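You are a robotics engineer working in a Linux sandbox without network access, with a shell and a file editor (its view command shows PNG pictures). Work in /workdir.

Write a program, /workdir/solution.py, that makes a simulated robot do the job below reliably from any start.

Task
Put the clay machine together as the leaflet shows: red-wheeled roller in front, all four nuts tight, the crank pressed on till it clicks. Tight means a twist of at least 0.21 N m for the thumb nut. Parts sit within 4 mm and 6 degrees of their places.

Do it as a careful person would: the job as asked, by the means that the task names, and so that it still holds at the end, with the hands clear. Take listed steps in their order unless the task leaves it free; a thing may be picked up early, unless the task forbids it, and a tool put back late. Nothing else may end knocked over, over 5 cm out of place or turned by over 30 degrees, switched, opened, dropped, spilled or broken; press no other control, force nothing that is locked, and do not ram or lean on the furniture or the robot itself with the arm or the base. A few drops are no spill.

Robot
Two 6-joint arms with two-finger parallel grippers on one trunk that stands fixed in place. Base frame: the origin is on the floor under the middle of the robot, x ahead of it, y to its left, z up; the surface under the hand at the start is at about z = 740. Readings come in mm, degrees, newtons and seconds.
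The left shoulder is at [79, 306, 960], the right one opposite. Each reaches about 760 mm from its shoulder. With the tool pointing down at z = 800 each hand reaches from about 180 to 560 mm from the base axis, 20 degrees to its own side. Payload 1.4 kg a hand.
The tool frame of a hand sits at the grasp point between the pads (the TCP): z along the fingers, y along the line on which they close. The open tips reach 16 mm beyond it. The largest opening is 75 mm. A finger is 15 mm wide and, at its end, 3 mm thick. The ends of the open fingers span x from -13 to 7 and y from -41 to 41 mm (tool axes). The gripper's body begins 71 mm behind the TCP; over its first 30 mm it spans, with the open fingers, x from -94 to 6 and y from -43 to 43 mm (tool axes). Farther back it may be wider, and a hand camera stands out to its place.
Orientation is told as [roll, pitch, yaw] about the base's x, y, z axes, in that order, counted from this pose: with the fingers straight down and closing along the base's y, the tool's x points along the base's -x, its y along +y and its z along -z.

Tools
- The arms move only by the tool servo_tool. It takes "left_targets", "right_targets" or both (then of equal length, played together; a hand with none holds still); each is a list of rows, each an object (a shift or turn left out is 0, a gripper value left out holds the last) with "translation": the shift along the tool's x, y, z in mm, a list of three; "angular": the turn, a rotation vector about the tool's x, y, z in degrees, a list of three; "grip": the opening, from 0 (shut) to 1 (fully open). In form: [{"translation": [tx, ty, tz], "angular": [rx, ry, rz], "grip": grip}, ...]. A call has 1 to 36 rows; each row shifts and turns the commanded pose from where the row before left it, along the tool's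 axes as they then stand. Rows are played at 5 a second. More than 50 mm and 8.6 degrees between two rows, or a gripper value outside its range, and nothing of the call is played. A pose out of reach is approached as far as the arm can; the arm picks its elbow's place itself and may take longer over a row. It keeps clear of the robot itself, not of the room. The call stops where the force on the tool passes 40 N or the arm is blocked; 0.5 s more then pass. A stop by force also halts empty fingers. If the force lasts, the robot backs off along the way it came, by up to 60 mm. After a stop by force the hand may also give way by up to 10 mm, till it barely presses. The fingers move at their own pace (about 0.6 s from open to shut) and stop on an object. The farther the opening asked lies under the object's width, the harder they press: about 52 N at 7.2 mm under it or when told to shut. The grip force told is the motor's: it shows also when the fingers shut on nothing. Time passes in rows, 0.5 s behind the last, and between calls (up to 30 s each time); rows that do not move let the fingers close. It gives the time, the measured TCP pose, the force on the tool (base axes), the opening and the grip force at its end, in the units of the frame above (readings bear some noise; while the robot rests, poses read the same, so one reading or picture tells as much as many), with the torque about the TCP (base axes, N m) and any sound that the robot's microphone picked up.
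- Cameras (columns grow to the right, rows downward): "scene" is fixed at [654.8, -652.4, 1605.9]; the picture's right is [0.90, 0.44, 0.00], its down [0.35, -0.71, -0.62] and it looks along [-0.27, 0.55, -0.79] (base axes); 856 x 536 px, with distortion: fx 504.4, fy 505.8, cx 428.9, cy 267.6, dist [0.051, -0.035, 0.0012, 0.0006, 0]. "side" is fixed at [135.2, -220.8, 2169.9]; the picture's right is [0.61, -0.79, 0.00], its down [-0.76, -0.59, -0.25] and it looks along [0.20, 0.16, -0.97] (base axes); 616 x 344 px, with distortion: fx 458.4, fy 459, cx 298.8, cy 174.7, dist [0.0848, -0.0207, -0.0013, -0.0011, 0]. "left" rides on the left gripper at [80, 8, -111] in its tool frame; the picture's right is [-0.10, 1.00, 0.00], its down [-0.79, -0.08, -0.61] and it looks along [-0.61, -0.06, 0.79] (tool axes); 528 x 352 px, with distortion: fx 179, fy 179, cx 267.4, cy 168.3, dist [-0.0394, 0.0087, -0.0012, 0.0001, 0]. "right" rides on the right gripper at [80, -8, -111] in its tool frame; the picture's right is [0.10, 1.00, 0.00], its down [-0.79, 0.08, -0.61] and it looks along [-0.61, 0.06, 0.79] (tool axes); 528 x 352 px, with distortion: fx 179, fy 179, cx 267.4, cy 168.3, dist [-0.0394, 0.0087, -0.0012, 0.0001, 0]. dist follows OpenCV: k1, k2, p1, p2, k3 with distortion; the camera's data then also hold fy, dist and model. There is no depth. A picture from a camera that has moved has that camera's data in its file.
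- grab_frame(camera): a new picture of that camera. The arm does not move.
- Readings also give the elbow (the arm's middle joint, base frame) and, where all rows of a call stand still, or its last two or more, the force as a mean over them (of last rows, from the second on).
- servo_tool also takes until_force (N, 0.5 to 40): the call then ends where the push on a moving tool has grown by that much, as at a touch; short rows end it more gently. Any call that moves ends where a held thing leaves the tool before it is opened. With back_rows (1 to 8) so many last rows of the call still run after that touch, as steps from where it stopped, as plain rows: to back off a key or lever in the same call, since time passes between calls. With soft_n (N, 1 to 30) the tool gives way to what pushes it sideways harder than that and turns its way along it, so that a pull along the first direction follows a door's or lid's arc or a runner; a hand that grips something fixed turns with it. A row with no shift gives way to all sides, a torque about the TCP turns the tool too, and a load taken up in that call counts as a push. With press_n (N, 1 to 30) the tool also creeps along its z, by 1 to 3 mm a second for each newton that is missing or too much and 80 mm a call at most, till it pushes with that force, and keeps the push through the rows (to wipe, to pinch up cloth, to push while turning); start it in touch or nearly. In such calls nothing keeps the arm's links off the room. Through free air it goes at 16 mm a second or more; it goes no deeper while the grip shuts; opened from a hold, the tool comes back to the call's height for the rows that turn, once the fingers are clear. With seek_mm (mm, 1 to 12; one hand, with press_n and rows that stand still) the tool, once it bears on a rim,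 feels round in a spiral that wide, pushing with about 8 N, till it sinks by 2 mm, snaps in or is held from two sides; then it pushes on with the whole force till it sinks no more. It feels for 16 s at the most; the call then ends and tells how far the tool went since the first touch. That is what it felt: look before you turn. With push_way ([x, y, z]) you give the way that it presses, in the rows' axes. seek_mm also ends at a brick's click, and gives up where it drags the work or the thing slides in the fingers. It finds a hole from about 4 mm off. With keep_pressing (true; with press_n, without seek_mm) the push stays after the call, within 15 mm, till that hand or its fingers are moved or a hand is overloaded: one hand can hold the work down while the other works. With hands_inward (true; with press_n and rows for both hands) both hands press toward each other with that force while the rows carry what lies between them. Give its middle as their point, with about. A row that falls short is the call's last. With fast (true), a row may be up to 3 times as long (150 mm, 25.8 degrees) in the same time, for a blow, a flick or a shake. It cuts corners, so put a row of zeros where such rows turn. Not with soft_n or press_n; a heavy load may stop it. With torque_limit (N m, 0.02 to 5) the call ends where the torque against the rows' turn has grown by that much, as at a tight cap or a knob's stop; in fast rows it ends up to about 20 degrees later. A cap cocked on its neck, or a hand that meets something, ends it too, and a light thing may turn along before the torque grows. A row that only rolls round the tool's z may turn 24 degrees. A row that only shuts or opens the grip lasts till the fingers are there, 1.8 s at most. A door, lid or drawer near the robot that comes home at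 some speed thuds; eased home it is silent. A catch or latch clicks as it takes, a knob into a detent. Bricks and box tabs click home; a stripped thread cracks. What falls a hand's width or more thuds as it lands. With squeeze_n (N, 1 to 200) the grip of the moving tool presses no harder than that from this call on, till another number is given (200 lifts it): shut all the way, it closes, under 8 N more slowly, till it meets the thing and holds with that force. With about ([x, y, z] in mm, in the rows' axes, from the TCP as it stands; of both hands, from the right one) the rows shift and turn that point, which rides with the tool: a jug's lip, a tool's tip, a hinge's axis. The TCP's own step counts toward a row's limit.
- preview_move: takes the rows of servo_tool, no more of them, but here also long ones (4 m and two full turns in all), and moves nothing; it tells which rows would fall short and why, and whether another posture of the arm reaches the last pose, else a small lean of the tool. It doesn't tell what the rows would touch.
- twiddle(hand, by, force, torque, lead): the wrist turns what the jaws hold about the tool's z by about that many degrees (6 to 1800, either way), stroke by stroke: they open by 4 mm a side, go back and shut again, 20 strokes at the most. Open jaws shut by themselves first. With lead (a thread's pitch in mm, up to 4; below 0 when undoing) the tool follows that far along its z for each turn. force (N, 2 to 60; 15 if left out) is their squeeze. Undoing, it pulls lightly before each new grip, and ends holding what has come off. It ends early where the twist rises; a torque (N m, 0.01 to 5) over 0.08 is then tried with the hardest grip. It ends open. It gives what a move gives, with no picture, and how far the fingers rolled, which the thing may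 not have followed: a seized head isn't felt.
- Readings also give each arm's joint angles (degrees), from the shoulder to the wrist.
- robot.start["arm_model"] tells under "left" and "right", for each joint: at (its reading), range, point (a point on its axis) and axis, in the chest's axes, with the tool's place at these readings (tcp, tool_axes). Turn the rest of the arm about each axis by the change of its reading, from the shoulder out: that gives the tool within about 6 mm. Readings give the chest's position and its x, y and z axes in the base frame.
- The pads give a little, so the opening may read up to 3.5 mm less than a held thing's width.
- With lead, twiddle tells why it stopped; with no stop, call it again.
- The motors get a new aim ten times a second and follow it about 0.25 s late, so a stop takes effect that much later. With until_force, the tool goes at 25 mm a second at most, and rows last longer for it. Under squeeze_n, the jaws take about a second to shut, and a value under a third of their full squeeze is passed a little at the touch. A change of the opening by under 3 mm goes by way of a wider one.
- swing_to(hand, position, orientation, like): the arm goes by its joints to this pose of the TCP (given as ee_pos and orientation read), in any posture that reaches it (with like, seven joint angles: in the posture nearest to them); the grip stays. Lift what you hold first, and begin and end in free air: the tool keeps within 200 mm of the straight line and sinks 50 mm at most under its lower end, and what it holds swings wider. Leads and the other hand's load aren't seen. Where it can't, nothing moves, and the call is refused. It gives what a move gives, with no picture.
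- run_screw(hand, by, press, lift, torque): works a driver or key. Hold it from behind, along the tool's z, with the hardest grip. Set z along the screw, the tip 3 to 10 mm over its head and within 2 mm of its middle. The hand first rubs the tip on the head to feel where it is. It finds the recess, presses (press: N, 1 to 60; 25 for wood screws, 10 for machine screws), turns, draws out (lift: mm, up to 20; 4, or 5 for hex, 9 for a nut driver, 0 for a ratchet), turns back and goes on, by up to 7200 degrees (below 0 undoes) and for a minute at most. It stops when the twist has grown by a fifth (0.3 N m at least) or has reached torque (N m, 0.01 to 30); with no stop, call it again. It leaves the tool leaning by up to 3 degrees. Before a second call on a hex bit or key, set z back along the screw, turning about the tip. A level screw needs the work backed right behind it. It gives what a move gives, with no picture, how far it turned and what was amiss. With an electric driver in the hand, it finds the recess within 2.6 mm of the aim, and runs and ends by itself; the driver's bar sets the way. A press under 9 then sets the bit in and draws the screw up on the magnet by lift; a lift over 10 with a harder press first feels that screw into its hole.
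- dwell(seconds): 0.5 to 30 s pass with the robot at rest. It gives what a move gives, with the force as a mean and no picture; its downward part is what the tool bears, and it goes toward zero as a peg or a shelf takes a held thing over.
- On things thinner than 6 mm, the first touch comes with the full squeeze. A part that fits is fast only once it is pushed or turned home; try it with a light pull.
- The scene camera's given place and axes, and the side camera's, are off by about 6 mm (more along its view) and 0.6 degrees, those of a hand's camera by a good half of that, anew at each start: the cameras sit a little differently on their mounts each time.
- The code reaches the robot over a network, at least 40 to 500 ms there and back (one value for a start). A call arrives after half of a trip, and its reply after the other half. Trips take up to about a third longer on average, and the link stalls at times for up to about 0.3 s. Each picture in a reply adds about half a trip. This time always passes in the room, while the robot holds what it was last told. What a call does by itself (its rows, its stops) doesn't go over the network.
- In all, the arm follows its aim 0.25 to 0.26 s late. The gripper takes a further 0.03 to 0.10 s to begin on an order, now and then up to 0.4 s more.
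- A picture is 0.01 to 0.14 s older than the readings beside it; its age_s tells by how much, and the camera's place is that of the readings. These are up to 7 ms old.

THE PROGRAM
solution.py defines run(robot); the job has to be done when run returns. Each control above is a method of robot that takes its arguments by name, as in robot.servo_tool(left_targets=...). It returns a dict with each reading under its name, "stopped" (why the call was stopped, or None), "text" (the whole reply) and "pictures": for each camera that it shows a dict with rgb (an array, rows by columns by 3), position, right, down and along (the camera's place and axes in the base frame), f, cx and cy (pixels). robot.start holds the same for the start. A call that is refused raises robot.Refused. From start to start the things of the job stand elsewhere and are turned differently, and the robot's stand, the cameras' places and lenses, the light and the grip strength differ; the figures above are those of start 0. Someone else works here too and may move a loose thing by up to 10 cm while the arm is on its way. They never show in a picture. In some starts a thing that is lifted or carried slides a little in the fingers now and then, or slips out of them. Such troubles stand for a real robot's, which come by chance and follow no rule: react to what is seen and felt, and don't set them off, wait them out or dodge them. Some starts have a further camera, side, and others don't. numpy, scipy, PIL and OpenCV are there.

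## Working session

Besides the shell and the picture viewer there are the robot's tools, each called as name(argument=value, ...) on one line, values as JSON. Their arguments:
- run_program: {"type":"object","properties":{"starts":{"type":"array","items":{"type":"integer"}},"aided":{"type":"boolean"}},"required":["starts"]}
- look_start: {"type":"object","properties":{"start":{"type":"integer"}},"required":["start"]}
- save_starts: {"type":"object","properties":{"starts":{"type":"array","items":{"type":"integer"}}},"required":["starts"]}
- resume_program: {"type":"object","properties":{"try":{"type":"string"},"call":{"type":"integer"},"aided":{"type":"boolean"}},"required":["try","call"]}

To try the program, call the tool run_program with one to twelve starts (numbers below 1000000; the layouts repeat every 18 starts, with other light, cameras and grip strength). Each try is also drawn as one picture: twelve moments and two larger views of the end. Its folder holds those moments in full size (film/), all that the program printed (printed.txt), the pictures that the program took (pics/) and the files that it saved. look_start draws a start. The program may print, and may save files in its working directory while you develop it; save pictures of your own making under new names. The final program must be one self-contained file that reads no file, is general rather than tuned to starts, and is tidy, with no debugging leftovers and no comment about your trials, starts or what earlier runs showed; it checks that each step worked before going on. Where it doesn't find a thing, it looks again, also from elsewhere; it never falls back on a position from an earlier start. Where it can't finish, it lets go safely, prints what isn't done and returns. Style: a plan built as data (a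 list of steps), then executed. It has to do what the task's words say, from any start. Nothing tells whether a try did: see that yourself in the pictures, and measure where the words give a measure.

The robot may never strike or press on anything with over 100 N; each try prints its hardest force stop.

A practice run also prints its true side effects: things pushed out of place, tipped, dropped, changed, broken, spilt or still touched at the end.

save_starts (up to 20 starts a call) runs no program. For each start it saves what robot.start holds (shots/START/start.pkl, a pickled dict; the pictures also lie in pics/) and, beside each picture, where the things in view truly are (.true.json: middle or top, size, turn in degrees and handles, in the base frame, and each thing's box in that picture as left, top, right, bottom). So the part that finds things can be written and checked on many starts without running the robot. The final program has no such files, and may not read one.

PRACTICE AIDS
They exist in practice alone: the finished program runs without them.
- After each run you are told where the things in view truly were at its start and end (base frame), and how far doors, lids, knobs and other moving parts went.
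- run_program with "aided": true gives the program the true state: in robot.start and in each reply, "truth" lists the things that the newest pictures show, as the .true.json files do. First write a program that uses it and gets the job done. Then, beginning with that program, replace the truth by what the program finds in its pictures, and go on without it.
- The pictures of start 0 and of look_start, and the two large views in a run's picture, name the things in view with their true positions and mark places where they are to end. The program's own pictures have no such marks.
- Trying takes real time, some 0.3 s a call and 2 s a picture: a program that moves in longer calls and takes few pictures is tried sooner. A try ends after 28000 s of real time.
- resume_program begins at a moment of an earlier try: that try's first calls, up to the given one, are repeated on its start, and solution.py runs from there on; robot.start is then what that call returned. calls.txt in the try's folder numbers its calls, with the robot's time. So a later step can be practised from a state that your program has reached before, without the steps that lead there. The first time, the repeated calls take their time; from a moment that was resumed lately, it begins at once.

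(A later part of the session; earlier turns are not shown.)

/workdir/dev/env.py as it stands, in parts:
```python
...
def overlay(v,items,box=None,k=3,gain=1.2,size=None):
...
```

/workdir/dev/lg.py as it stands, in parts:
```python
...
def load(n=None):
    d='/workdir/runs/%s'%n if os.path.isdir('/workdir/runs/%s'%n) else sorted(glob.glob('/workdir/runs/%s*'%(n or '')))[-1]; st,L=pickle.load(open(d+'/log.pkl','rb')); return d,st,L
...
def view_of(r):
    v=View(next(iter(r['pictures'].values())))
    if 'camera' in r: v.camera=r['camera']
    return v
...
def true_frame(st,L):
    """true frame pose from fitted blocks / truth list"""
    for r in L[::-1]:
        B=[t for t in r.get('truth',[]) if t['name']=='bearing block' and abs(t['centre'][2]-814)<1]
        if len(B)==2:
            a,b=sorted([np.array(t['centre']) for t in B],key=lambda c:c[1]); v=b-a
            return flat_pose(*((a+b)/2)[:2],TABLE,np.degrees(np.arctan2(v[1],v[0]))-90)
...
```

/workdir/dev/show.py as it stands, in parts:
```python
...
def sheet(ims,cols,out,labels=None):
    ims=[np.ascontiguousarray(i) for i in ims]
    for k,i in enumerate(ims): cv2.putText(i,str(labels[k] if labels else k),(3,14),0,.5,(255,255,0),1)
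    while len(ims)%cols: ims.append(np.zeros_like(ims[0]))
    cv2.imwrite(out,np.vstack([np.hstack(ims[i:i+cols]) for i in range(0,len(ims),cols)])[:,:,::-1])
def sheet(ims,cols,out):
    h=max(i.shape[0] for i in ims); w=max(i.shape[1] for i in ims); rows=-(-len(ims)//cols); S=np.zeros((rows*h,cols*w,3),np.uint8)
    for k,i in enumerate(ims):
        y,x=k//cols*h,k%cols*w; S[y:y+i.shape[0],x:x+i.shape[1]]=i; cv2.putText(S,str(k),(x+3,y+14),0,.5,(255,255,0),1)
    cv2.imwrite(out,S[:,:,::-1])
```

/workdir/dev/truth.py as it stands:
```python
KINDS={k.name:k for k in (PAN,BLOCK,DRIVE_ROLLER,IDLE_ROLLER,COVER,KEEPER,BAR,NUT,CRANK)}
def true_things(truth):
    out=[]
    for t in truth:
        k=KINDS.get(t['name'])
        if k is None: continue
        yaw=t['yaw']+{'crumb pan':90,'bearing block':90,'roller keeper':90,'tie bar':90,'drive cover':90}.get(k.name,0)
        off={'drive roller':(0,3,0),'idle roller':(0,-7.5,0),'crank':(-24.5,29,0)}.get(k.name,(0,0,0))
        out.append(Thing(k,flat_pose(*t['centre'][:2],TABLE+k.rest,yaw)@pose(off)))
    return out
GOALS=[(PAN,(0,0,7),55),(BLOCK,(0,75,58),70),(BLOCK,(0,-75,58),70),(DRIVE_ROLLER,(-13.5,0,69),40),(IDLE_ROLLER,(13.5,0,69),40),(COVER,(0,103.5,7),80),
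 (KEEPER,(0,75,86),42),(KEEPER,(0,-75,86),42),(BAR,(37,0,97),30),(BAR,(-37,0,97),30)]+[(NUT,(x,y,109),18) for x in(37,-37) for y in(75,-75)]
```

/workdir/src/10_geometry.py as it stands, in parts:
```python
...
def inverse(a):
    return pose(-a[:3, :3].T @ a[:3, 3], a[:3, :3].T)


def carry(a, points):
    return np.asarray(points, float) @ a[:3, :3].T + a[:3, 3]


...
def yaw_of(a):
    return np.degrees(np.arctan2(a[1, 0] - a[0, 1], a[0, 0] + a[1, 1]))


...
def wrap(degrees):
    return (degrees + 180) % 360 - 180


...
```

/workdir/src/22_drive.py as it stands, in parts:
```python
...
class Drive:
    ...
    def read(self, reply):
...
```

View /workdir/v/a.png

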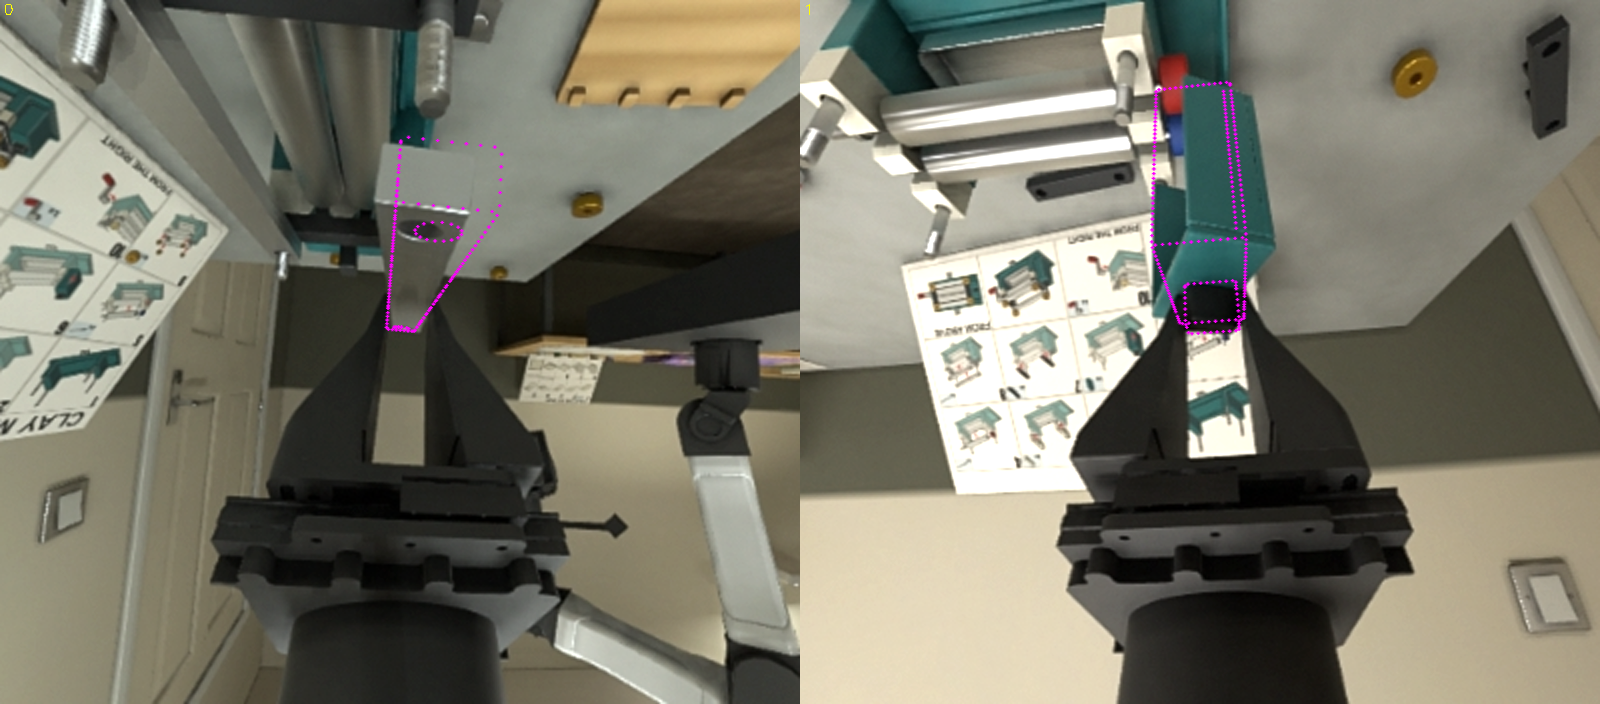

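```bash
cd /workdir; python dev/tr.py 027_start6 67 80 block; python dev/tr.py 027_start9 225 238 keeper;  python dev/tr.py 027_start12 80 88 block; python dev/tr.py 027_start12 317 322 nut;  python dev/tr.py 027_start12 539 563 nut cover| cut -c1-260
```

```text
67 set bear pic left frame 0.63 676 mv [-0.6  0.4 -0.5  0.1 -0.1  0. ] part 0.75 138 [503. -50. 801.] y-0 t0 paint -1.00 {'seen': [0.5, -0.5, 0.8, 0.0, -0.0, -0.0]} [('bearing b', [599, 87, 754], -82, 0), ('bearing b', [511, -35, 814], 90, 0)]
68 take bea l 22 [594  82 839] w46.2   
69 take bea pic left frame 0.57 88 mv [-0.5 -0.6  0.1  0.  -0.1 -0. ] part 0.69 111 [591.  72. 740.] y9 t0 paint 0.75  
70 take bea l 9 [595  83 794] w46.2   
71 take bea pic left frame 0.50 163 mv [-0.7  0.  -0.5  0.1 -0.  -0.1] part 0.00 0 [591.  72. 740.] y9 t0 paint 0.00 stock []  
72 take bea l 33 [ 228  467 1008] w46.2   
73 take bea l 2 [ 228  467 1009] w46.2   
74 take bea pic scene  
75 take bea pic side stock [('bearing ', [591.0, 73.0], 9, np.float64(0.35))]  
76 take bea l 33 [594  84 842] w46.2   
77 take bea pic left frame 0.57 71 mv [0. 0. 0. 0. 0. 0.] part 0.69 102 [592.  74. 741.] y9 t0 paint 0.75  
78 take bea l 10 [597  82 794] w46.2   
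79 take bea pic left frame 0.53 151 mv [-0.4  0.3 -0.4  0.  -0.  -0. ] part 0.00 0 [593.  74. 740.] y9 t0 paint 0.00 stock []  
80 take bea l 33 [ 228  469 1009] w46.2   
225 set roll pic right frame 0.63 346 mv [ 0.  -0.1  0.1  0.   0.  -0. ] part 0.64 132 [567. -71. 829.] y-1 t1 paint -1.00 {'seen': [0.0, 0.4, 0.7, -0.0, -0.0, -0.0]} [('roller ke', [675, -115, 752], 140, 0), ('roller ke', [561, -85, 828], -90, 0)]
226 take rol r 19 [ 646 -146  840] w63.9   
227 take rol pic right frame 0.52 274 mv [ 0.1 -0.1  0.2  0.  -0.  -0. ] part 0.61 138 [ 682. -100.  752.] y50 t0 paint 0.80  
228 take rol r 9 [ 646 -144  792] w63.9   
229 take rol pic right frame 0.56 157 mv [ 0.2 -0.1 -0.   0.   0.  -0. ] part 0.00 0 [ 682. -101.  752.] y50 t0 paint 0.32 stock []  
230 take rol r 33 [ 228 -470 1010] w63.9   
231 take rol r 2 [ 227 -470 1011] w63.9   
232 take rol pic scene  
233 take rol pic side stock [('roller k', [682.0, -101.0], 50, np.float64(0.49))]  
234 take rol r 33 [ 646 -144  841] w63.9   
235 take rol pic right frame 0.52 277 mv [ 0.  -0.   0.2  0.  -0.   0. ] part 0.60 132 [ 682. -101.  752.] y50 t0 paint 0.76  
236 take rol r 9 [ 646 -144  794] w63.9   
237 take rol pic right frame 0.51 164 mv [ 0.1  0.   0.   0.   0.  -0. ] part 0.00 0 [ 682. -101.  752.] y50 t0 paint 0.85 stock []  
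238 take rol r 33 [ 229 -470 1012] w63.9   
80 set bear pic left frame 0.60 888 mv [ 0.4 -0.9 -0.1  0.3  0.1 -0. ] part 0.61 138 [553.  80. 801.] y-0 t0 paint -1.00 {'seen': [0.6, 0.2, 0.8, 0.0, 0.0, -0.0]} [('bearing b', [561, 64, 814], 90, 0), ('bearing b', [614, 270, 754], 33, 0)]
81 take bea l 30 [616 275 840] w42.2   
82 take bea pic left frame 0.60 497 mv [-0.8 -0.   0.   0.  -0.  -0. ] part 0.79 189 [606. 285. 740.] y123 t0 paint 1.00  
83 take bea l 9 [615 274 794] w42.2   [('bearing b', [540, 293, 754], 31, 0)]
84 take bea pic left frame 0.55 358 mv [-0.4  0.1 -0.  -0.   0.  -0.1] part 0.02 164 [606. 287. 740.] y123 t0 paint 0.89 stock []  
85 take bea l 31 [ 228  468 1017] w42.2   
86 take bea pic scene  
87 take bea pic side stock [('bearing ', [532.0, 304.0], 121, np.float64(0.38))]  
88 take bea l 31 [545 289 837] w42.2   
317 set tie  pic right frame 0.64 419 mv [ 0.   0.1  0.   0.   0.  -0. ] part 0.77 127 [515.   5. 839.] y-180 t0 paint -1.00 {'seen': [0.1, 0.0, -0.6, -0.0, -0.0, -0.0]} [('thumb nut', [325, 323, 748], -95, 0), ('thumb nut', [462, 136, 748], -71, 0), ('thumb nut', [708, 198, 748], -34, 0), ('thumb nut', [557, 160, 748], -66, 0)]
318 take thu r 26 [ 227 -471 1013] w24.3   
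319 take thu l 33 [556 158 879] w52.1   
320 take thu l 5 [558 157 838] w52.1   
321 take thu pic left frame 0.44 492 mv [ 0.3  0.3 -0.  -0.   0.1  0. ] part 0.33 78 [539. 171. 740.] y0 t0 paint 0.00 stock [('thumb nu', [456.0, 147.0], 0, np.float64(1.0)), ('thumb nu', [699.0, 210.0], 0, np.float64(0.97)), ('thumb nu', [319.0, 332.0], 0, np.float64(0.82))]  
322 take thu l 33 [ 245  452 1016] w52.1   
539 tighten l 14 [529  64 944] w45.6   [('drive cov', [554, 152, 772], -124, 90), ('thumb nut', [523, 65, 860], 132, 0), ('thumb nut', [597, 65, 860], -85, 0), ('thumb nut', [708, 198, 748], -34, 0)]
540 take thu l 24 [317 306 835] w51.8   
541 take thu pic left frame 0.00 0 mv [0. 0. 0. 0. 0. 0.] part 0.05 67 [298. 332. 740.] y0 t0 paint 0.00 stock [('thumb nu', [699.0, 210.0], 0, np.float64(0.97))]  
542 take thu l 30 [ 211  462 1019] w51.8   
543 take thu pic scene  
544 take thu pic side stock [('thumb nu', [699.0, 210.0], 0, np.float64(0.97)), ('thumb nu', [699.0, 210.0], 0, np.float64(0.15))]  
545 take thu l 33 [701 205 848] w51.8   
546 take thu l 1 [702 208 850] w51.8   
547 take thu pic left frame 0.00 0 mv [0. 0. 0. 0. 0. 0.] part 0.70 65 [701. 215. 740.] y0 t0 paint 1.00  
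548 take thu l 10 [702 208 800] w51.8   
549 take thu pic left frame 0.00 0 mv [0. 0. 0. 0. 0. 0.] part 0.60 33 [700. 215. 740.] y0 t0 paint 1.00  
550 take thu l 11 [714 220 775] w51.7  {'miss': [13.1, 18.4, 9.8]} [('drive cov', [554, 149, 772], -110, 90), ('thumb nut', [715, 197, 749], -46, 4)]
551 take thu l 15 [703 201 773] w51.5  {'miss': [2.0, 0.3, 8.5]} [('thumb nut', [706, 180, 753], -40, 69)]
552 take thu l 11 [700 200 769] w51.5  {'miss': [-0.5, -1.0, 4.5]} [('thumb nut', [705, 179, 753], -37, 76)]
553 take thu l 10 [701 201 767] w51.5   [('thumb nut', [706, 180, 753], -32, 79)]
554 take thu l 2 [700 202 766] w15.5   [('thumb nut', [710, 196, 753], -17, 90)]
555 take thu l 2 [700 202 766] w51.8   
556 take thu l 22 [698 201 840] w51.8   
557 take thu pic left frame 0.78 23 mv [0. 0. 0. 0. 0. 0.] part 0.28 28 [701. 216. 740.] y0 t0 paint 0.78 stock [('thumb nu', [699.0, 215.0], 0, np.float64(0.15))]  
558 take thu l 33 [ 214  459 1021] w51.8   
559 take thu pic scene  
560 take thu pic side stock [('thumb nu', [699.0, 215.0], 0, np.float64(0.15)), ('thumb nu', [700.0, 210.0], 0, np.float64(0.17))]  
561 take thu l 33 [698 210 841] w51.8   
562 take thu pic left frame 0.51 231 mv [-0.2 -0.8  0.6  0.1  0.1 -0. ] part 0.28 38 [703. 215. 740.] y0 t0 paint 0.75 stock [('thumb nu', [700.0, 210.0], 0, np.float64(0.17))]  
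563 take thu l 33 [ 216  461 1023] w51.8   
```

```bash
cd /workdir; cat > /tmp/a.py <<'E'
exec(open('/workdir/dev/lg.py').read())
d,st,L=load('027_start12'); last={}
for r in L:
    T=[(t['name'][:9],[int(x) for x in t['centre']],int(t['yaw']),t['tilt']) for t in r.get('truth',[]) if 'cover' in t['name'] or ('nut' in t['name'] and t['centre'][2]<760)]
    if T and T!=last: print(r['n'],r['tag'],T); last=T
E
python /tmp/a.py | cut -c1-250 | head -60;  cat > /tmp/b.py <<'E'
exec(open('/workdir/dev/lg.py').read())
ims=[]
for s,n in ((6,71),(9,229),(12,321),(12,541)):
    d,st,L=load('027_start%d'%s); r=L[n-1]; v=view_of(r)
    ims.append(overlay(v,[(KINDS[r['part'][0]].shape,inverse(v.camera)@r['part'][3])],box=(0,0,528,300),k=1))
sheet([cv2.resize(np.array(i),None,fx=1.5,fy=1.5) for i in ims],2,'v/a.png')
E
python /tmp/b.py
```

```text
1  [('drive cov', [451, 286, 791], 98, 0), ('thumb nut', [325, 323, 748], -95, 0), ('thumb nut', [462, 136, 748], -71, 0), ('thumb nut', [708, 198, 748], -34, 0), ('thumb nut', [556, 157, 748], -65, 0)]
183 take drive cover [('drive cov', [451, 286, 792], 98, 0), ('thumb nut', [325, 323, 748], -95, 0), ('thumb nut', [462, 136, 748], -71, 0), ('thumb nut', [708, 198, 748], -34, 0), ('thumb nut', [556, 157, 748], -65, 0)]
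184 take drive cover [('drive cov', [450, 286, 835], 98, 0), ('thumb nut', [325, 323, 748], -95, 0), ('thumb nut', [462, 136, 748], -71, 0), ('thumb nut', [708, 198, 748], -34, 0), ('thumb nut', [556, 157, 748], -65, 0)]
185 lay [('drive cov', [448, 295, 961], -41, 10), ('thumb nut', [325, 323, 748], -95, 0), ('thumb nut', [462, 136, 748], -71, 0), ('thumb nut', [708, 198, 748], -34, 0), ('thumb nut', [556, 157, 748], -65, 0)]
186 lay [('drive cov', [463, 292, 832], -90, 0), ('thumb nut', [325, 323, 748], -95, 0), ('thumb nut', [462, 136, 748], -71, 0), ('thumb nut', [708, 198, 748], -34, 0), ('thumb nut', [556, 157, 748], -65, 0)]
188 lay [('drive cov', [463, 291, 792], -90, 0), ('thumb nut', [325, 323, 748], -95, 0), ('thumb nut', [462, 136, 748], -71, 0), ('thumb nut', [708, 198, 748], -34, 0), ('thumb nut', [556, 157, 748], -65, 0)]
190 lay [('drive cov', [463, 291, 791], -90, 0), ('thumb nut', [325, 323, 748], -95, 0), ('thumb nut', [462, 136, 748], -71, 0), ('thumb nut', [708, 198, 748], -34, 0), ('thumb nut', [556, 157, 748], -65, 0)]
198 take drive cover [('drive cov', [464, 291, 837], -90, 0), ('thumb nut', [325, 323, 748], -95, 0), ('thumb nut', [462, 136, 748], -71, 0), ('thumb nut', [708, 198, 748], -34, 0), ('thumb nut', [556, 157, 748], -65, 0)]
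199 set drive cover [('drive cov', [554, 92, 899], -90, 0), ('thumb nut', [325, 323, 748], -95, 0), ('thumb nut', [462, 136, 748], -71, 0), ('thumb nut', [708, 198, 748], -34, 0), ('thumb nut', [556, 157, 748], -65, 0)]
201 set drive cover [('drive cov', [557, 92, 868], -90, 0), ('thumb nut', [325, 323, 748], -95, 0), ('thumb nut', [462, 136, 748], -71, 0), ('thumb nut', [708, 198, 748], -34, 0), ('thumb nut', [556, 157, 748], -65, 0)]
202 set drive cover [('drive cov', [558, 92, 850], -91, 1), ('thumb nut', [325, 323, 748], -95, 0), ('thumb nut', [462, 136, 748], -71, 0), ('thumb nut', [708, 198, 748], -34, 0), ('thumb nut', [556, 157, 748], -65, 0)]
203 set drive cover [('drive cov', [559, 92, 834], -91, 1), ('thumb nut', [325, 323, 748], -95, 0), ('thumb nut', [462, 136, 748], -71, 0), ('thumb nut', [708, 198, 748], -34, 0), ('thumb nut', [556, 157, 748], -65, 0)]
204 set drive cover [('drive cov', [559, 92, 819], -91, 1), ('thumb nut', [325, 323, 748], -95, 0), ('thumb nut', [462, 136, 748], -71, 0), ('thumb nut', [708, 198, 748], -34, 0), ('thumb nut', [556, 157, 748], -65, 0)]
205 set drive cover [('drive cov', [558, 92, 804], -91, 1), ('thumb nut', [325, 323, 748], -95, 0), ('thumb nut', [462, 136, 748], -71, 0), ('thumb nut', [708, 198, 748], -34, 0), ('thumb nut', [556, 157, 748], -65, 0)]
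206 set drive cover [('drive cov', [559, 92, 800], -91, 1), ('thumb nut', [325, 323, 748], -95, 0), ('thumb nut', [462, 136, 748], -71, 0), ('thumb nut', [708, 198, 748], -34, 0), ('thumb nut', [556, 157, 748], -65, 0)]
208 set drive cover [('drive cov', [560, 92, 799], -90, 0), ('thumb nut', [325, 323, 748], -95, 0), ('thumb nut', [462, 136, 748], -71, 0), ('thumb nut', [708, 198, 748], -34, 0), ('thumb nut', [556, 157, 748], -65, 0)]
224 set roller keeper [('drive cov', [560, 92, 800], -90, 0), ('thumb nut', [325, 323, 748], -95, 0), ('thumb nut', [462, 136, 748], -71, 0), ('thumb nut', [708, 198, 748], -34, 0), ('thumb nut', [556, 157, 748], -65, 0)]
226 set roller keeper [('drive cov', [554, 152, 772], -130, 90), ('thumb nut', [325, 323, 748], -95, 0), ('thumb nut', [462, 136, 748], -71, 0), ('thumb nut', [708, 198, 748], -34, 0), ('thumb nut', [557, 160, 748], -66, 0)]
227 set roller keeper [('drive cov', [554, 152, 772], -124, 90), ('thumb nut', [325, 323, 748], -95, 0), ('thumb nut', [462, 136, 748], -71, 0), ('thumb nut', [708, 198, 748], -34, 0), ('thumb nut', [557, 160, 748], -66, 0)]
324 take thumb nut [('drive cov', [554, 152, 772], -124, 90), ('thumb nut', [325, 323, 748], -95, 0), ('thumb nut', [462, 136, 748], -71, 0), ('thumb nut', [708, 198, 748], -34, 0)]
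329 take thumb nut [('drive cov', [554, 152, 772], -124, 90), ('thumb nut', [325, 323, 748], -95, 0), ('thumb nut', [462, 136, 748], -71, 0), ('thumb nut', [708, 198, 748], -34, 0), ('thumb nut', [557, 160, 748], -66, 0)]
331 take thumb nut [('drive cov', [554, 152, 772], -124, 90), ('thumb nut', [325, 323, 748], -95, 0), ('thumb nut', [463, 135, 748], -70, 0), ('thumb nut', [708, 198, 748], -34, 0), ('thumb nut', [557, 160, 748], -66, 0)]
332 take thumb nut [('drive cov', [554, 152, 772], -124, 90), ('thumb nut', [325, 323, 748], -95, 0), ('thumb nut', [708, 198, 748], -34, 0), ('thumb nut', [557, 160, 748], -66, 0)]
334 set nut [('drive cov', [554, 152, 772], -124, 90), ('thumb nut', [325, 323, 748], -95, 0), ('thumb nut', [708, 198, 748], -34, 0)]
445 take thumb nut [('drive cov', [554, 152, 772], -124, 90), ('thumb nut', [325, 323, 748], -96, 0), ('thumb nut', [708, 198, 748], -34, 0)]
446 take thumb nut [('drive cov', [554, 152, 772], -124, 90), ('thumb nut', [708, 198, 748], -34, 0)]
550 take thumb nut [('drive cov', [554, 149, 772], -110, 90), ('thumb nut', [715, 197, 749], -46, 4)]
551 take thumb nut [('drive cov', [554, 149, 772], -110, 90), ('thumb nut', [706, 180, 753], -40, 69)]
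552 take thumb nut [('drive cov', [554, 149, 772], -110, 90), ('thumb nut', [705, 179, 753], -37, 76)]
553 take thumb nut [('drive cov', [554, 149, 772], -110, 90), ('thumb nut', [706, 180, 753], -32, 79)]
554 take thumb nut [('drive cov', [554, 149, 772], -110, 90), ('thumb nut', [710, 196, 753], -17, 90)]
```

View /workdir/v/a.png

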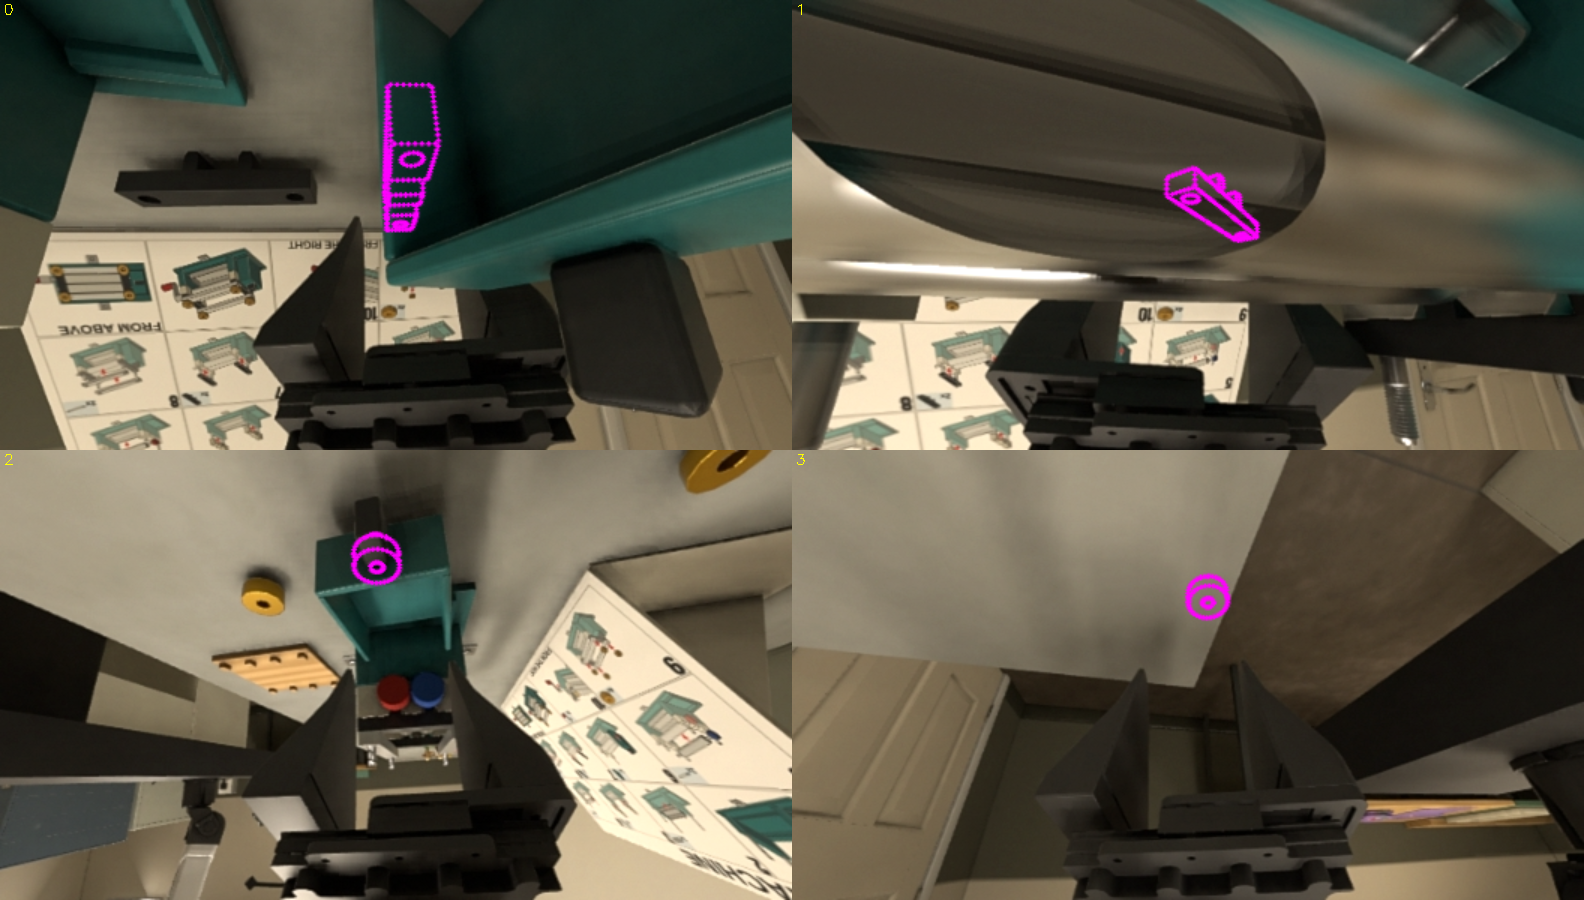

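```bash
cd /workdir; python dev/tr.py 027_start12 216 228 cover keeper | cut -c1-330; python dev/tr.py 027_start16 152 162 cover keeper | cut -c1-330;  python dev/tr.py 027_start17 123 132 cover | cut -c1-330
```

```text
216 take rol l 11 [587 395 770] w42.0  {'miss': [-0.4, 0.9, 0.1]} [('roller ke', [454, 393, 752], 105, 0), ('roller ke', [590, 392, 752], -80, 0), ('drive cov', [560, 92, 799], -90, 0)]
217 take rol l 2 [587 395 770] w17.4   [('roller ke', [590, 393, 752], -80, 0)]
218 take rol l 9 [588 395 812] w17.4   [('roller ke', [591, 393, 793], -80, 0)]
219 set roll l 30 [555  62 908] w17.4   [('roller ke', [558, 64, 889], -90, 0)]
220 set roll pic left frame 0.60 651 mv [ 0.1 -0.   0.1 -0.   0.   0. ] load 0.72 87 [ 0.1  0.2  1.   0.2 -0.2 -0. ] slid False  
221 set roll l 15 [556  61 878] w17.4  {'touch': ([0.0, 0.0], [0.4, -0.8, -7.2], 0.0)} [('roller ke', [560, 64, 859], -90, 0)]
222 set roll l 8 [556  61 869] w17.4  {'seat': (96.0, [0.4, -0.3, 14.8, -0.0, -0.0, 0.0])} [('roller ke', [560, 64, 851], -90, 1)]
223 set roll l 8 [557  61 868] w17.4  {'seat': (96.0, [0.9, -0.2, 14.2, -0.0, -0.0, 0.0])} [('roller ke', [561, 64, 851], -90, 1)]
224 set roll l 13 [556  61 852] w17.4  {'seat': (96.0, [0.2, -0.2, -2.1, 0.0, -0.0, -0.0])} [('roller ke', [560, 64, 833], -90, 0), ('drive cov', [560, 92, 800], -90, 0)]
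225 set roll l 2 [556  61 852] w17.4   
226 set roll l 2 [556  60 852] w24.3   [('roller ke', [560, 64, 828], -90, 0), ('drive cov', [554, 152, 772], -130, 90)]
227 set roll l 16 [555  61 920] w24.3   [('drive cov', [554, 152, 772], -124, 90)]
228 set roll pic left frame 0.59 556 mv [-0.1  0.2  0.  -0.  -0.  -0. ] part 0.75 130 [552.  79. 829.] y-0 t1 paint -1.00 {'seen': [-0.6, -0.8, 0.9, 0.0, -0.0, -0.0]} 
152 set roll l 33 [509  67 906] w17.2   [('roller ke', [509, 65, 889], 89, 2), ('roller ke', [688, 333, 752], -1, 0), ('drive cov', [511, 94, 799], -90, 0)]
153 set roll l 2 [511  68 906] w17.2   [('roller ke', [510, 64, 889], 89, 2)]
154 set roll pic left frame 0.62 721 mv [-0.  -0.2  0.1 -0.   0.   0. ] load 0.77 95 [-0.   0.3  0.3  0.2 -0.3 -0.6] slid False  
155 set roll l 15 [510  65 886] w17.2  {'touch': ([0.0, 0.0], [0.9, -1.8, 1.3], -0.2)} [('roller ke', [510, 62, 869], 90, 3)]
156 set roll l 14 [511  68 877] w17.2  {'touch': ([0.0, 0.0], [1.5, 0.4, -7.5], 0.0)} [('roller ke', [511, 65, 859], 90, 3)]
157 set roll l 8 [511  68 859] w17.2  {'seat': (92.0, [0.3, 0.1, 9.9, 0.0, -0.0, 0.0])} [('roller ke', [511, 65, 841], 90, 3)]
158 set roll l 7 [510  67 848] w17.2  {'seat': (92.0, [-0.4, -0.4, -1.1, -0.0, -0.0, -0.0])} [('roller ke', [510, 65, 831], 90, 3)]
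159 set roll l 2 [510  67 848] w17.2   
160 set roll l 2 [510  67 848] w24.1   [('roller ke', [510, 65, 828], 90, 0), ('drive cov', [511, 96, 800], -90, 2)]
161 set roll l 16 [511  68 918] w24.1   [('drive cov', [511, 94, 799], -90, 0)]
162 set roll pic left frame 0.56 717 mv [-0.   0.   0.1  0.   0.  -0. ] part 0.69 132 [510.  56. 830.] y-1 t1 paint -1.00 {'seen': [-0.3, 0.4, 1.9, 0.0, 0.0, -0.0]} 
123 set idle pic right frame 0.62 447 mv [-0.  -0.1  0.   0.   0.   0. ] part 0.70 126 [574. -59. 813.] y0 t0 paint -1.00 {'seen': [-0.2, 0.0, 0.7, -0.0, 0.0, 0.0]} [('drive cov', [387, 342, 791], -136, 0)]
124 take dri r 33 [ 230 -468 1009] w31.0   
125 take dri l 26 [389 351 911] w45.2   
126 take dri pic left frame 0.53 286 mv [-0.1 -1.3  0.9  0.3  0.   0. ] part 0.61 215 [388. 342. 739.] y-46 t0 paint 0.50  
127 take dri l 9 [390 344 865] w45.2   
128 take dri pic left frame 0.51 243 mv [ 0.1 -0.   0.   0.   0.  -0. ] part 0.61 227 [388. 343. 741.] y-46 t0 paint 0.50  
129 take dri l 9 [389 343 838] w45.2  {'miss': [-1.8, 0.4, -0.3]} 
130 take dri l 2 [389 343 838] w31.8   [('drive cov', [388, 343, 792], -136, 1)]
131 take dri l 2 [389 343 838] w44.7   [('drive cov', [387, 342, 791], -136, 0)]
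132 take dri l 16 [392 344 913] w44.7   
```

```bash
cd /workdir; python dev/tr.py 027_start14 25 69 pan | cut -c1-300; python dev/tr.py 027_start12 25 59 pan | cut -c1-300
```

```text
25  pic right frame 0.58 504 mv [-1.7  0.5 -0.9 -0.  -0.4 -0. ] stock [('tie bar', [361.0, -277.0], 74, np.float64(1.26)), ('tie bar', [496.0, -451.0], 70, np.float64(1.11)), ('thumb nu', [269.0, 150.0], 1, np.float64(1.09)), ('thumb nu', [524.0, 181.0], 1, np.float64(1.09)), ('thumb nu', [583.0, 29
26 take cru r 33 [ 320 -439  857] w75.3   
27 take cru r 4 [ 323 -441  837] w75.3   
28 take cru pic right frame 0.00 0 mv [0. 0. 0. 0. 0. 0.] part 0.52 343 [ 312. -462.  733.] y141 t1 paint 0.81  
29 take cru r 10 [ 320 -446  785] w75.3   
30 take cru pic right frame 0.00 0 mv [0. 0. 0. 0. 0. 0.] part 0.48 370 [ 311. -462.  741.] y141 t0 paint 0.96  
31 take cru r 33 [ 314 -457  765] w75.3   [('crumb pan', [307, -437, 750], -53, 0)]
32 take cru r 4 [ 316 -454  764] w75.3  {'miss': [3.7, -3.3, 4.7]} [('crumb pan', [309, -436, 750], -52, 0)]
33 take cru r 11 [ 310 -448  764] w74.7  {'miss': [-3.5, 2.6, 3.5]} [('crumb pan', [309, -435, 750], -51, 0)]
34 take cru r 11 [ 314 -450  764] w74.7  {'miss': [0.0, 0.4, 3.8]} [('crumb pan', [310, -435, 750], -51, 0)]
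35 take cru r 10 [ 314 -450  763] w74.6   [('crumb pan', [310, -436, 750], -51, 0)]
36 take cru r 2 [ 317 -451  763] w0.1   [('crumb pan', [318, -440, 750], -51, 0)]
37 take cru r 2 [ 318 -451  765] w74.6   
38 take cru r 22 [ 312 -450  833] w74.6   
39 take cru pic right frame 0.61 182 mv [ 0.7  2.1 -0.1 -0.3  0.2  0. ] part 0.14 294 [ 287. -479.  739.] y141 t0 paint 0.93 stock []  
40 take cru r 28 [ 227 -468 1015] w74.6   
41 take cru pic scene  
42 take cru pic side stock [('crumb pa', [289.0, -484.0], 141, np.float64(0.14))]  
43 take cru r 28 [ 299 -470  832] w74.6   
44 take cru pic right frame 0.00 0 mv [0. 0. 0. 0. 0. 0.] part 0.13 334 [ 280. -484.  740.] y136 t0 paint 0.92 stock []  
45 take cru r 28 [ 228 -468 1014] w74.6   
46 take cru pic scene  
47 take cru pic side stock [('crumb pa', [290.0, -487.0], 140, np.float64(0.15))]  
48 take cru r 28 [ 298 -472  833] w74.6   
49 take cru pic right frame 0.00 0 mv [0. 0. 0. 0. 0. 0.] part 0.15 357 [ 276. -481.  740.] y130 t0 paint 0.90 stock []  
50 take cru r 28 [ 230 -468 1014] w74.6   
51 take cru pic scene  
52 take cru pic side stock [('crumb pa', [315.0, -455.0], 40, np.float64(0.14))]  
53 take cru r 16 [ 321 -436  837] w74.6   
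54 take cru pic right frame 0.00 0 mv [0. 0. 0. 0. 0. 0.] part 0.48 356 [ 310. -463.  741.] y40 t1 paint 1.00  
55 take cru r 9 [ 316 -446  790] w74.6   
56 take cru pic right frame 0.00 0 mv [0. 0. 0. 0. 0. 0.] part 0.52 367 [ 310. -462.  745.] y40 t1 paint 0.71  
57 take cru r 9 [ 315 -446  765] w74.6  {'miss': [-1.9, 0.2, 0.5]} 
58 take cru r 2 [ 316 -445  765] w55.3   [('crumb pan', [317, -441, 750], -51, 0)]
59 take cru r 9 [ 315 -445  808] w55.3   [('crumb pan', [316, -440, 792], -51, 0)]
60 set crum r 33 [496 -80 949] w55.3   [('crumb pan', [499, -86, 933], 80, 0)]
61 set crum r 12 [508 -57 840] w55.3   [('crumb pan', [510, -61, 824], 89, 1)]
62 set crum pic right frame 0.54 391 mv [-0.5  0.7  0.3  0.1  0.1 -0. ] load 0.47 287 [ 0.8  2.7  3.5  0.1 -0.2 -0.2] slid True  
63 set crum r 9 [511 -55 807] w55.3   [('crumb pan', [513, -60, 791], 90, 2)]
64 set crum r 8 [509 -54 791] w55.3  {'seat': (10.5, [-2.3, 0.5, 15.2, -0.0, 0.0, -0.0])} [('crumb pan', [511, -59, 775], 90, 2)]
65 set crum r 8 [509 -54 776] w55.0  {'seat': (10.5, [-2.1, 0.2, -0.5, -0.0, 0.0, -0.0])} [('crumb pan', [511, -59, 760], 90, 2)]
66 set crum r 2 [509 -54 776] w55.0   
67 set crum r 2 [512 -54 777] w62.1   [('crumb pan', [511, -58, 759], 90, 1)]
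68 set crum r 16 [511 -55 837] w62.1   [('crumb pan', [511, -58, 758], 90, 0)]
69 set crum pic right frame 0.57 577 mv [ 0.2 -0.3 -0.4  0.  -0.1  0.1] part 0.60 268 [495. -78. 749.] y-179 t1 paint -1.00 {'seen': [-0.1, 1.2, 0.7, 0.0, -0.0, 0.0]} 
25  pic right frame 0.60 473 mv [-1.1  0.8 -1.2 -0.1 -0.4 -0. ] stock [('tie bar', [464.0, -229.0], 4, np.float64(1.04)), ('thumb nu', [548.0, 169.0], 0, np.float64(1.01)), ('thumb nu', [456.0, 147.0], 0, np.float64(1.0)), ('thumb nu', [699.0, 210.0], 0, np.float64(0.97)), ('crank', [586.0, -172.0],
26 take cru r 29 [ 366 -244  833] w75.0   
27 take cru pic right frame 0.60 674 mv [-0.3 -1.6 -1.5  0.6  0.1 -0.2] part 0.66 332 [ 358. -224.  742.] y15 t1 paint 1.00  
28 take cru r 33 [ 364 -232  792] w75.0   
29 take cru r 7 [ 365 -232  790] w75.0   
30 take cru pic right frame 0.00 0 mv [0. 0. 0. 0. 0. 0.] part 0.55 343 [ 359. -221.  740.] y14 t1 paint 0.69  
31 take cru r 33 [ 363 -247  767] w74.9   [('crumb pan', [358, -219, 750], -36, 0)]
32 take cru r 8 [ 362 -245  760] w75.0  {'miss': [0.6, -1.1, 0.7]} [('crumb pan', [360, -217, 750], -35, 0)]
33 take cru r 2 [ 362 -245  760] w2.1   [('crumb pan', [388, -220, 750], -76, 0)]
34 take cru r 2 [ 362 -245  760] w74.9   
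35 take cru r 22 [ 362 -244  832] w74.9   
36 take cru pic right frame 0.61 678 mv [ 0.   0.3 -0.2  0.1  0.1 -0. ] part 0.39 346 [ 373. -206.  740.] y15 t0 paint 0.93  
37 take cru r 9 [ 377 -227  786] w74.9   
38 take cru pic right frame 0.61 595 mv [-0.2  0.2  0.2  0.  -0.   0.1] part 0.43 341 [ 374. -209.  741.] y15 t1 paint 0.05 stock []  
39 take cru r 34 [ 251 -431 1006] w74.9   
40 take cru r 7 [ 227 -468 1017] w74.9   
41 take cru pic scene  
42 take cru pic side stock [('crumb pa', [383.0, -205.0], 14, np.float64(0.28))]  
43 take cru r 33 [ 382 -226  874] w74.9   
44 take cru r 5 [ 387 -226  834] w74.9   
45 take cru pic right frame 0.60 672 mv [-0.   0.   0.1 -0.   0.  -0. ] part 0.67 334 [ 381. -207.  741.] y15 t1 paint 1.00  
46 take cru r 9 [ 384 -228  787] w74.9   
47 take cru pic right frame 0.62 588 mv [-0.2  0.  -0.   0.1  0.  -0. ] part 0.60 338 [ 381. -207.  741.] y14 t1 paint 0.04  
48 take cru r 9 [ 383 -229  759] w74.9  {'miss': [-1.0, 0.8, -0.6]} 
49 take cru r 2 [ 383 -229  759] w54.2   [('crumb pan', [387, -220, 750], -76, 0)]
50 take cru r 9 [ 382 -228  802] w54.2   [('crumb pan', [385, -220, 793], -76, 0)]
51 set crum r 30 [557 -13 832] w54.2   [('crumb pan', [561, -10, 820], -90, 5)]
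52 set crum pic right frame 0.54 351 mv [ 0.   0.1 -0.3  0.1  0.1  0.1] load 0.44 233 [ 0.8 -0.5  0.5  0.1 -1.7  1. ] slid False  
53 set crum r 8 [557 -13 801] w54.2   [('crumb pan', [560, -10, 789], -91, 4)]
54 set crum r 8 [558 -13 785] w54.2  {'seat': (11.2, [-1.4, 1.7, 12.7, 0.0, 0.0, -0.0])} [('crumb pan', [561, -9, 774], -91, 4)]
55 set crum r 8 [559 -12 773] w54.2  {'seat': (11.2, [-1.7, 0.9, -0.1, 0.0, 0.0, -0.0])} [('crumb pan', [562, -9, 761], -91, 4)]
56 set crum r 2 [558 -12 773] w54.2   
57 set crum r 2 [563 -11 774] w61.6   [('crumb pan', [565, -9, 761], -91, 5)]
58 set crum r 16 [562 -13 836] w61.6   
59 set crum pic right frame 0.59 546 mv [-0.1 -0.2 -0.5  0.1 -0.  -0. ] part 0.43 228 [554.   5. 750.] y179 t2 paint -1.00 {'seen': [-1.2, -0.0, 1.2, -0.0, 0.0, -0.0]} 
```

```bash
cd /workdir; cat > /tmp/a.py <<'E'
exec(open('/workdir/dev/lg.py').read())
for d in sorted(glob.glob('runs/02[567]_*')):
    if not os.path.exists(d+'/log.pkl'): continue
    st,L=pickle.load(open(d+'/log.pkl','rb')); F=true_frame(st,L)
    if F is None: continue
    out=[]
    for r in L:
        if r['tag'].startswith('set crumb'):
            T=[t for t in r.get('truth',[]) if 'pan' in t['name']]
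            if r['call']=='grab_frame':
                out.append('L%.2f'%r['load'][1]+('s' if r['load'][5] else '') if 'load' in r else 'I%.2f'%r['part'][1]); continue
            h='left' if 'left_targets' in r['args'] else 'right'
            if T: out.append('%s/%d/%d w%d'%(carry(inverse(F),T[0]['centre']).round().astype(int),wrap(2*(T[0]['yaw']-yaw_of(F)-90))/2,T[0]['tilt'],r[h+'_width']))
    print(d[5:],*out[-9:])
E
python /tmp/a.py
```

```text
025_start0
026_start0
026_start13
026_start16
026_start3
026_start5
026_start9
027_start1 [-4 -4 68]/-2/4 w54 [-4 -4 68]/-2/5 w54 [-4  0 41]/0/4 w54 [ 0  2 23]/0/5 w54 [ 0  4 21]/0/4 w54 [ 0  4 21]/0/4 w54 [ 0  4 18]/0/0 w61 [ 0  4 18]/0/0 w61 I0.60
027_start10 L0.52s [-1  3 56]/0/3 w54 [ 1  3 41]/0/3 w54 [ 1  3 28]/0/4 w54 [ 0  3 25]/0/3 w54 [ 0  3 24]/0/3 w54 [-1  3 18]/0/0 w61 [-1  3 18]/0/0 w61 I0.57
027_start12 [ 1  1 80]/0/5 w54 L0.44 [ 0  1 49]/-1/4 w54 [ 1  2 34]/-1/4 w54 [ 2  2 21]/-1/4 w54 [ 2  2 21]/-1/4 w54 [ 5  2 21]/-1/5 w61 [ 5  2 21]/-1/5 w61 I0.43
027_start14 [ 1  0 84]/-1/1 w55 L0.47s [ 4  0 51]/0/2 w55 [ 2  2 35]/0/2 w55 [ 2  2 20]/0/2 w55 [ 2  2 20]/0/2 w55 [ 2  2 19]/0/1 w62 [ 2  2 18]/0/0 w62 I0.60
027_start16 [ 2 -2 50]/0/3 w54 [ 1 -1 32]/0/4 w54 [ 3 -3 22]/0/4 w54 [ 3 -3 22]/0/4 w54 [ 1 -1 20]/0/3 w54 [ 1 -1 20]/0/3 w54 [ 0 -1 18]/0/0 w61 [ 0 -1 18]/0/0 w61 I0.64
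027_start17 [ 1 -2 88]/0/5 w54 L0.46s [ 1  0 50]/-2/5 w54 [ 1  2 34]/-1/5 w54 [ 1  2 21]/-1/6 w54 [ 1  2 21]/-1/6 w54 [ 6  2 21]/0/6 w61 [ 6  2 21]/0/6 w61 I0.43
027_start2 [ 2 -2 51]/-2/12 w54 [-2 -2 32]/-2/12 w54 [-2  0 31]/-2/12 w54 [ 5  2 32]/-2/12 w54 [ 5  2 32]/-2/11 w54 [ 5  2 32]/-2/11 w54 [ 5  0 21]/-2/5 w61 [ 5  0 21]/-2/5 w61 I0.51
027_start3 [ 4  0 76]/0/0 w54 L0.50s [ 1  3 52]/0/1 w54 [ 1  4 34]/0/1 w54 [ 2  3 20]/0/1 w54 [ 2  3 20]/0/1 w54 [ 1  3 18]/0/0 w61 [ 1  3 18]/0/0 w61 I0.65
027_start5 [ 8  6 68]/0/7 w54 [-1  0 49]/-1/5 w54 [-1  0 29]/-1/4 w54 [ 2  0 23]/-1/5 w54 [ 2  2 22]/0/4 w54 [ 2  2 22]/0/4 w54 [ 1  2 18]/0/0 w61 [ 0  2 18]/0/0 w61 I0.59
027_start9 [-3  0 40]/-3/15 w54 [ 2  2 35]/-3/14 w54 [ 3  2 32]/-3/11 w54 [ 5  2 32]/-3/11 w54 [ 5  2 32]/-3/11 w54 [ 5  2 32]/-3/11 w54 [ 5  0 21]/-3/5 w61 [ 5  0 21]/-3/5 w61 I0.48
```

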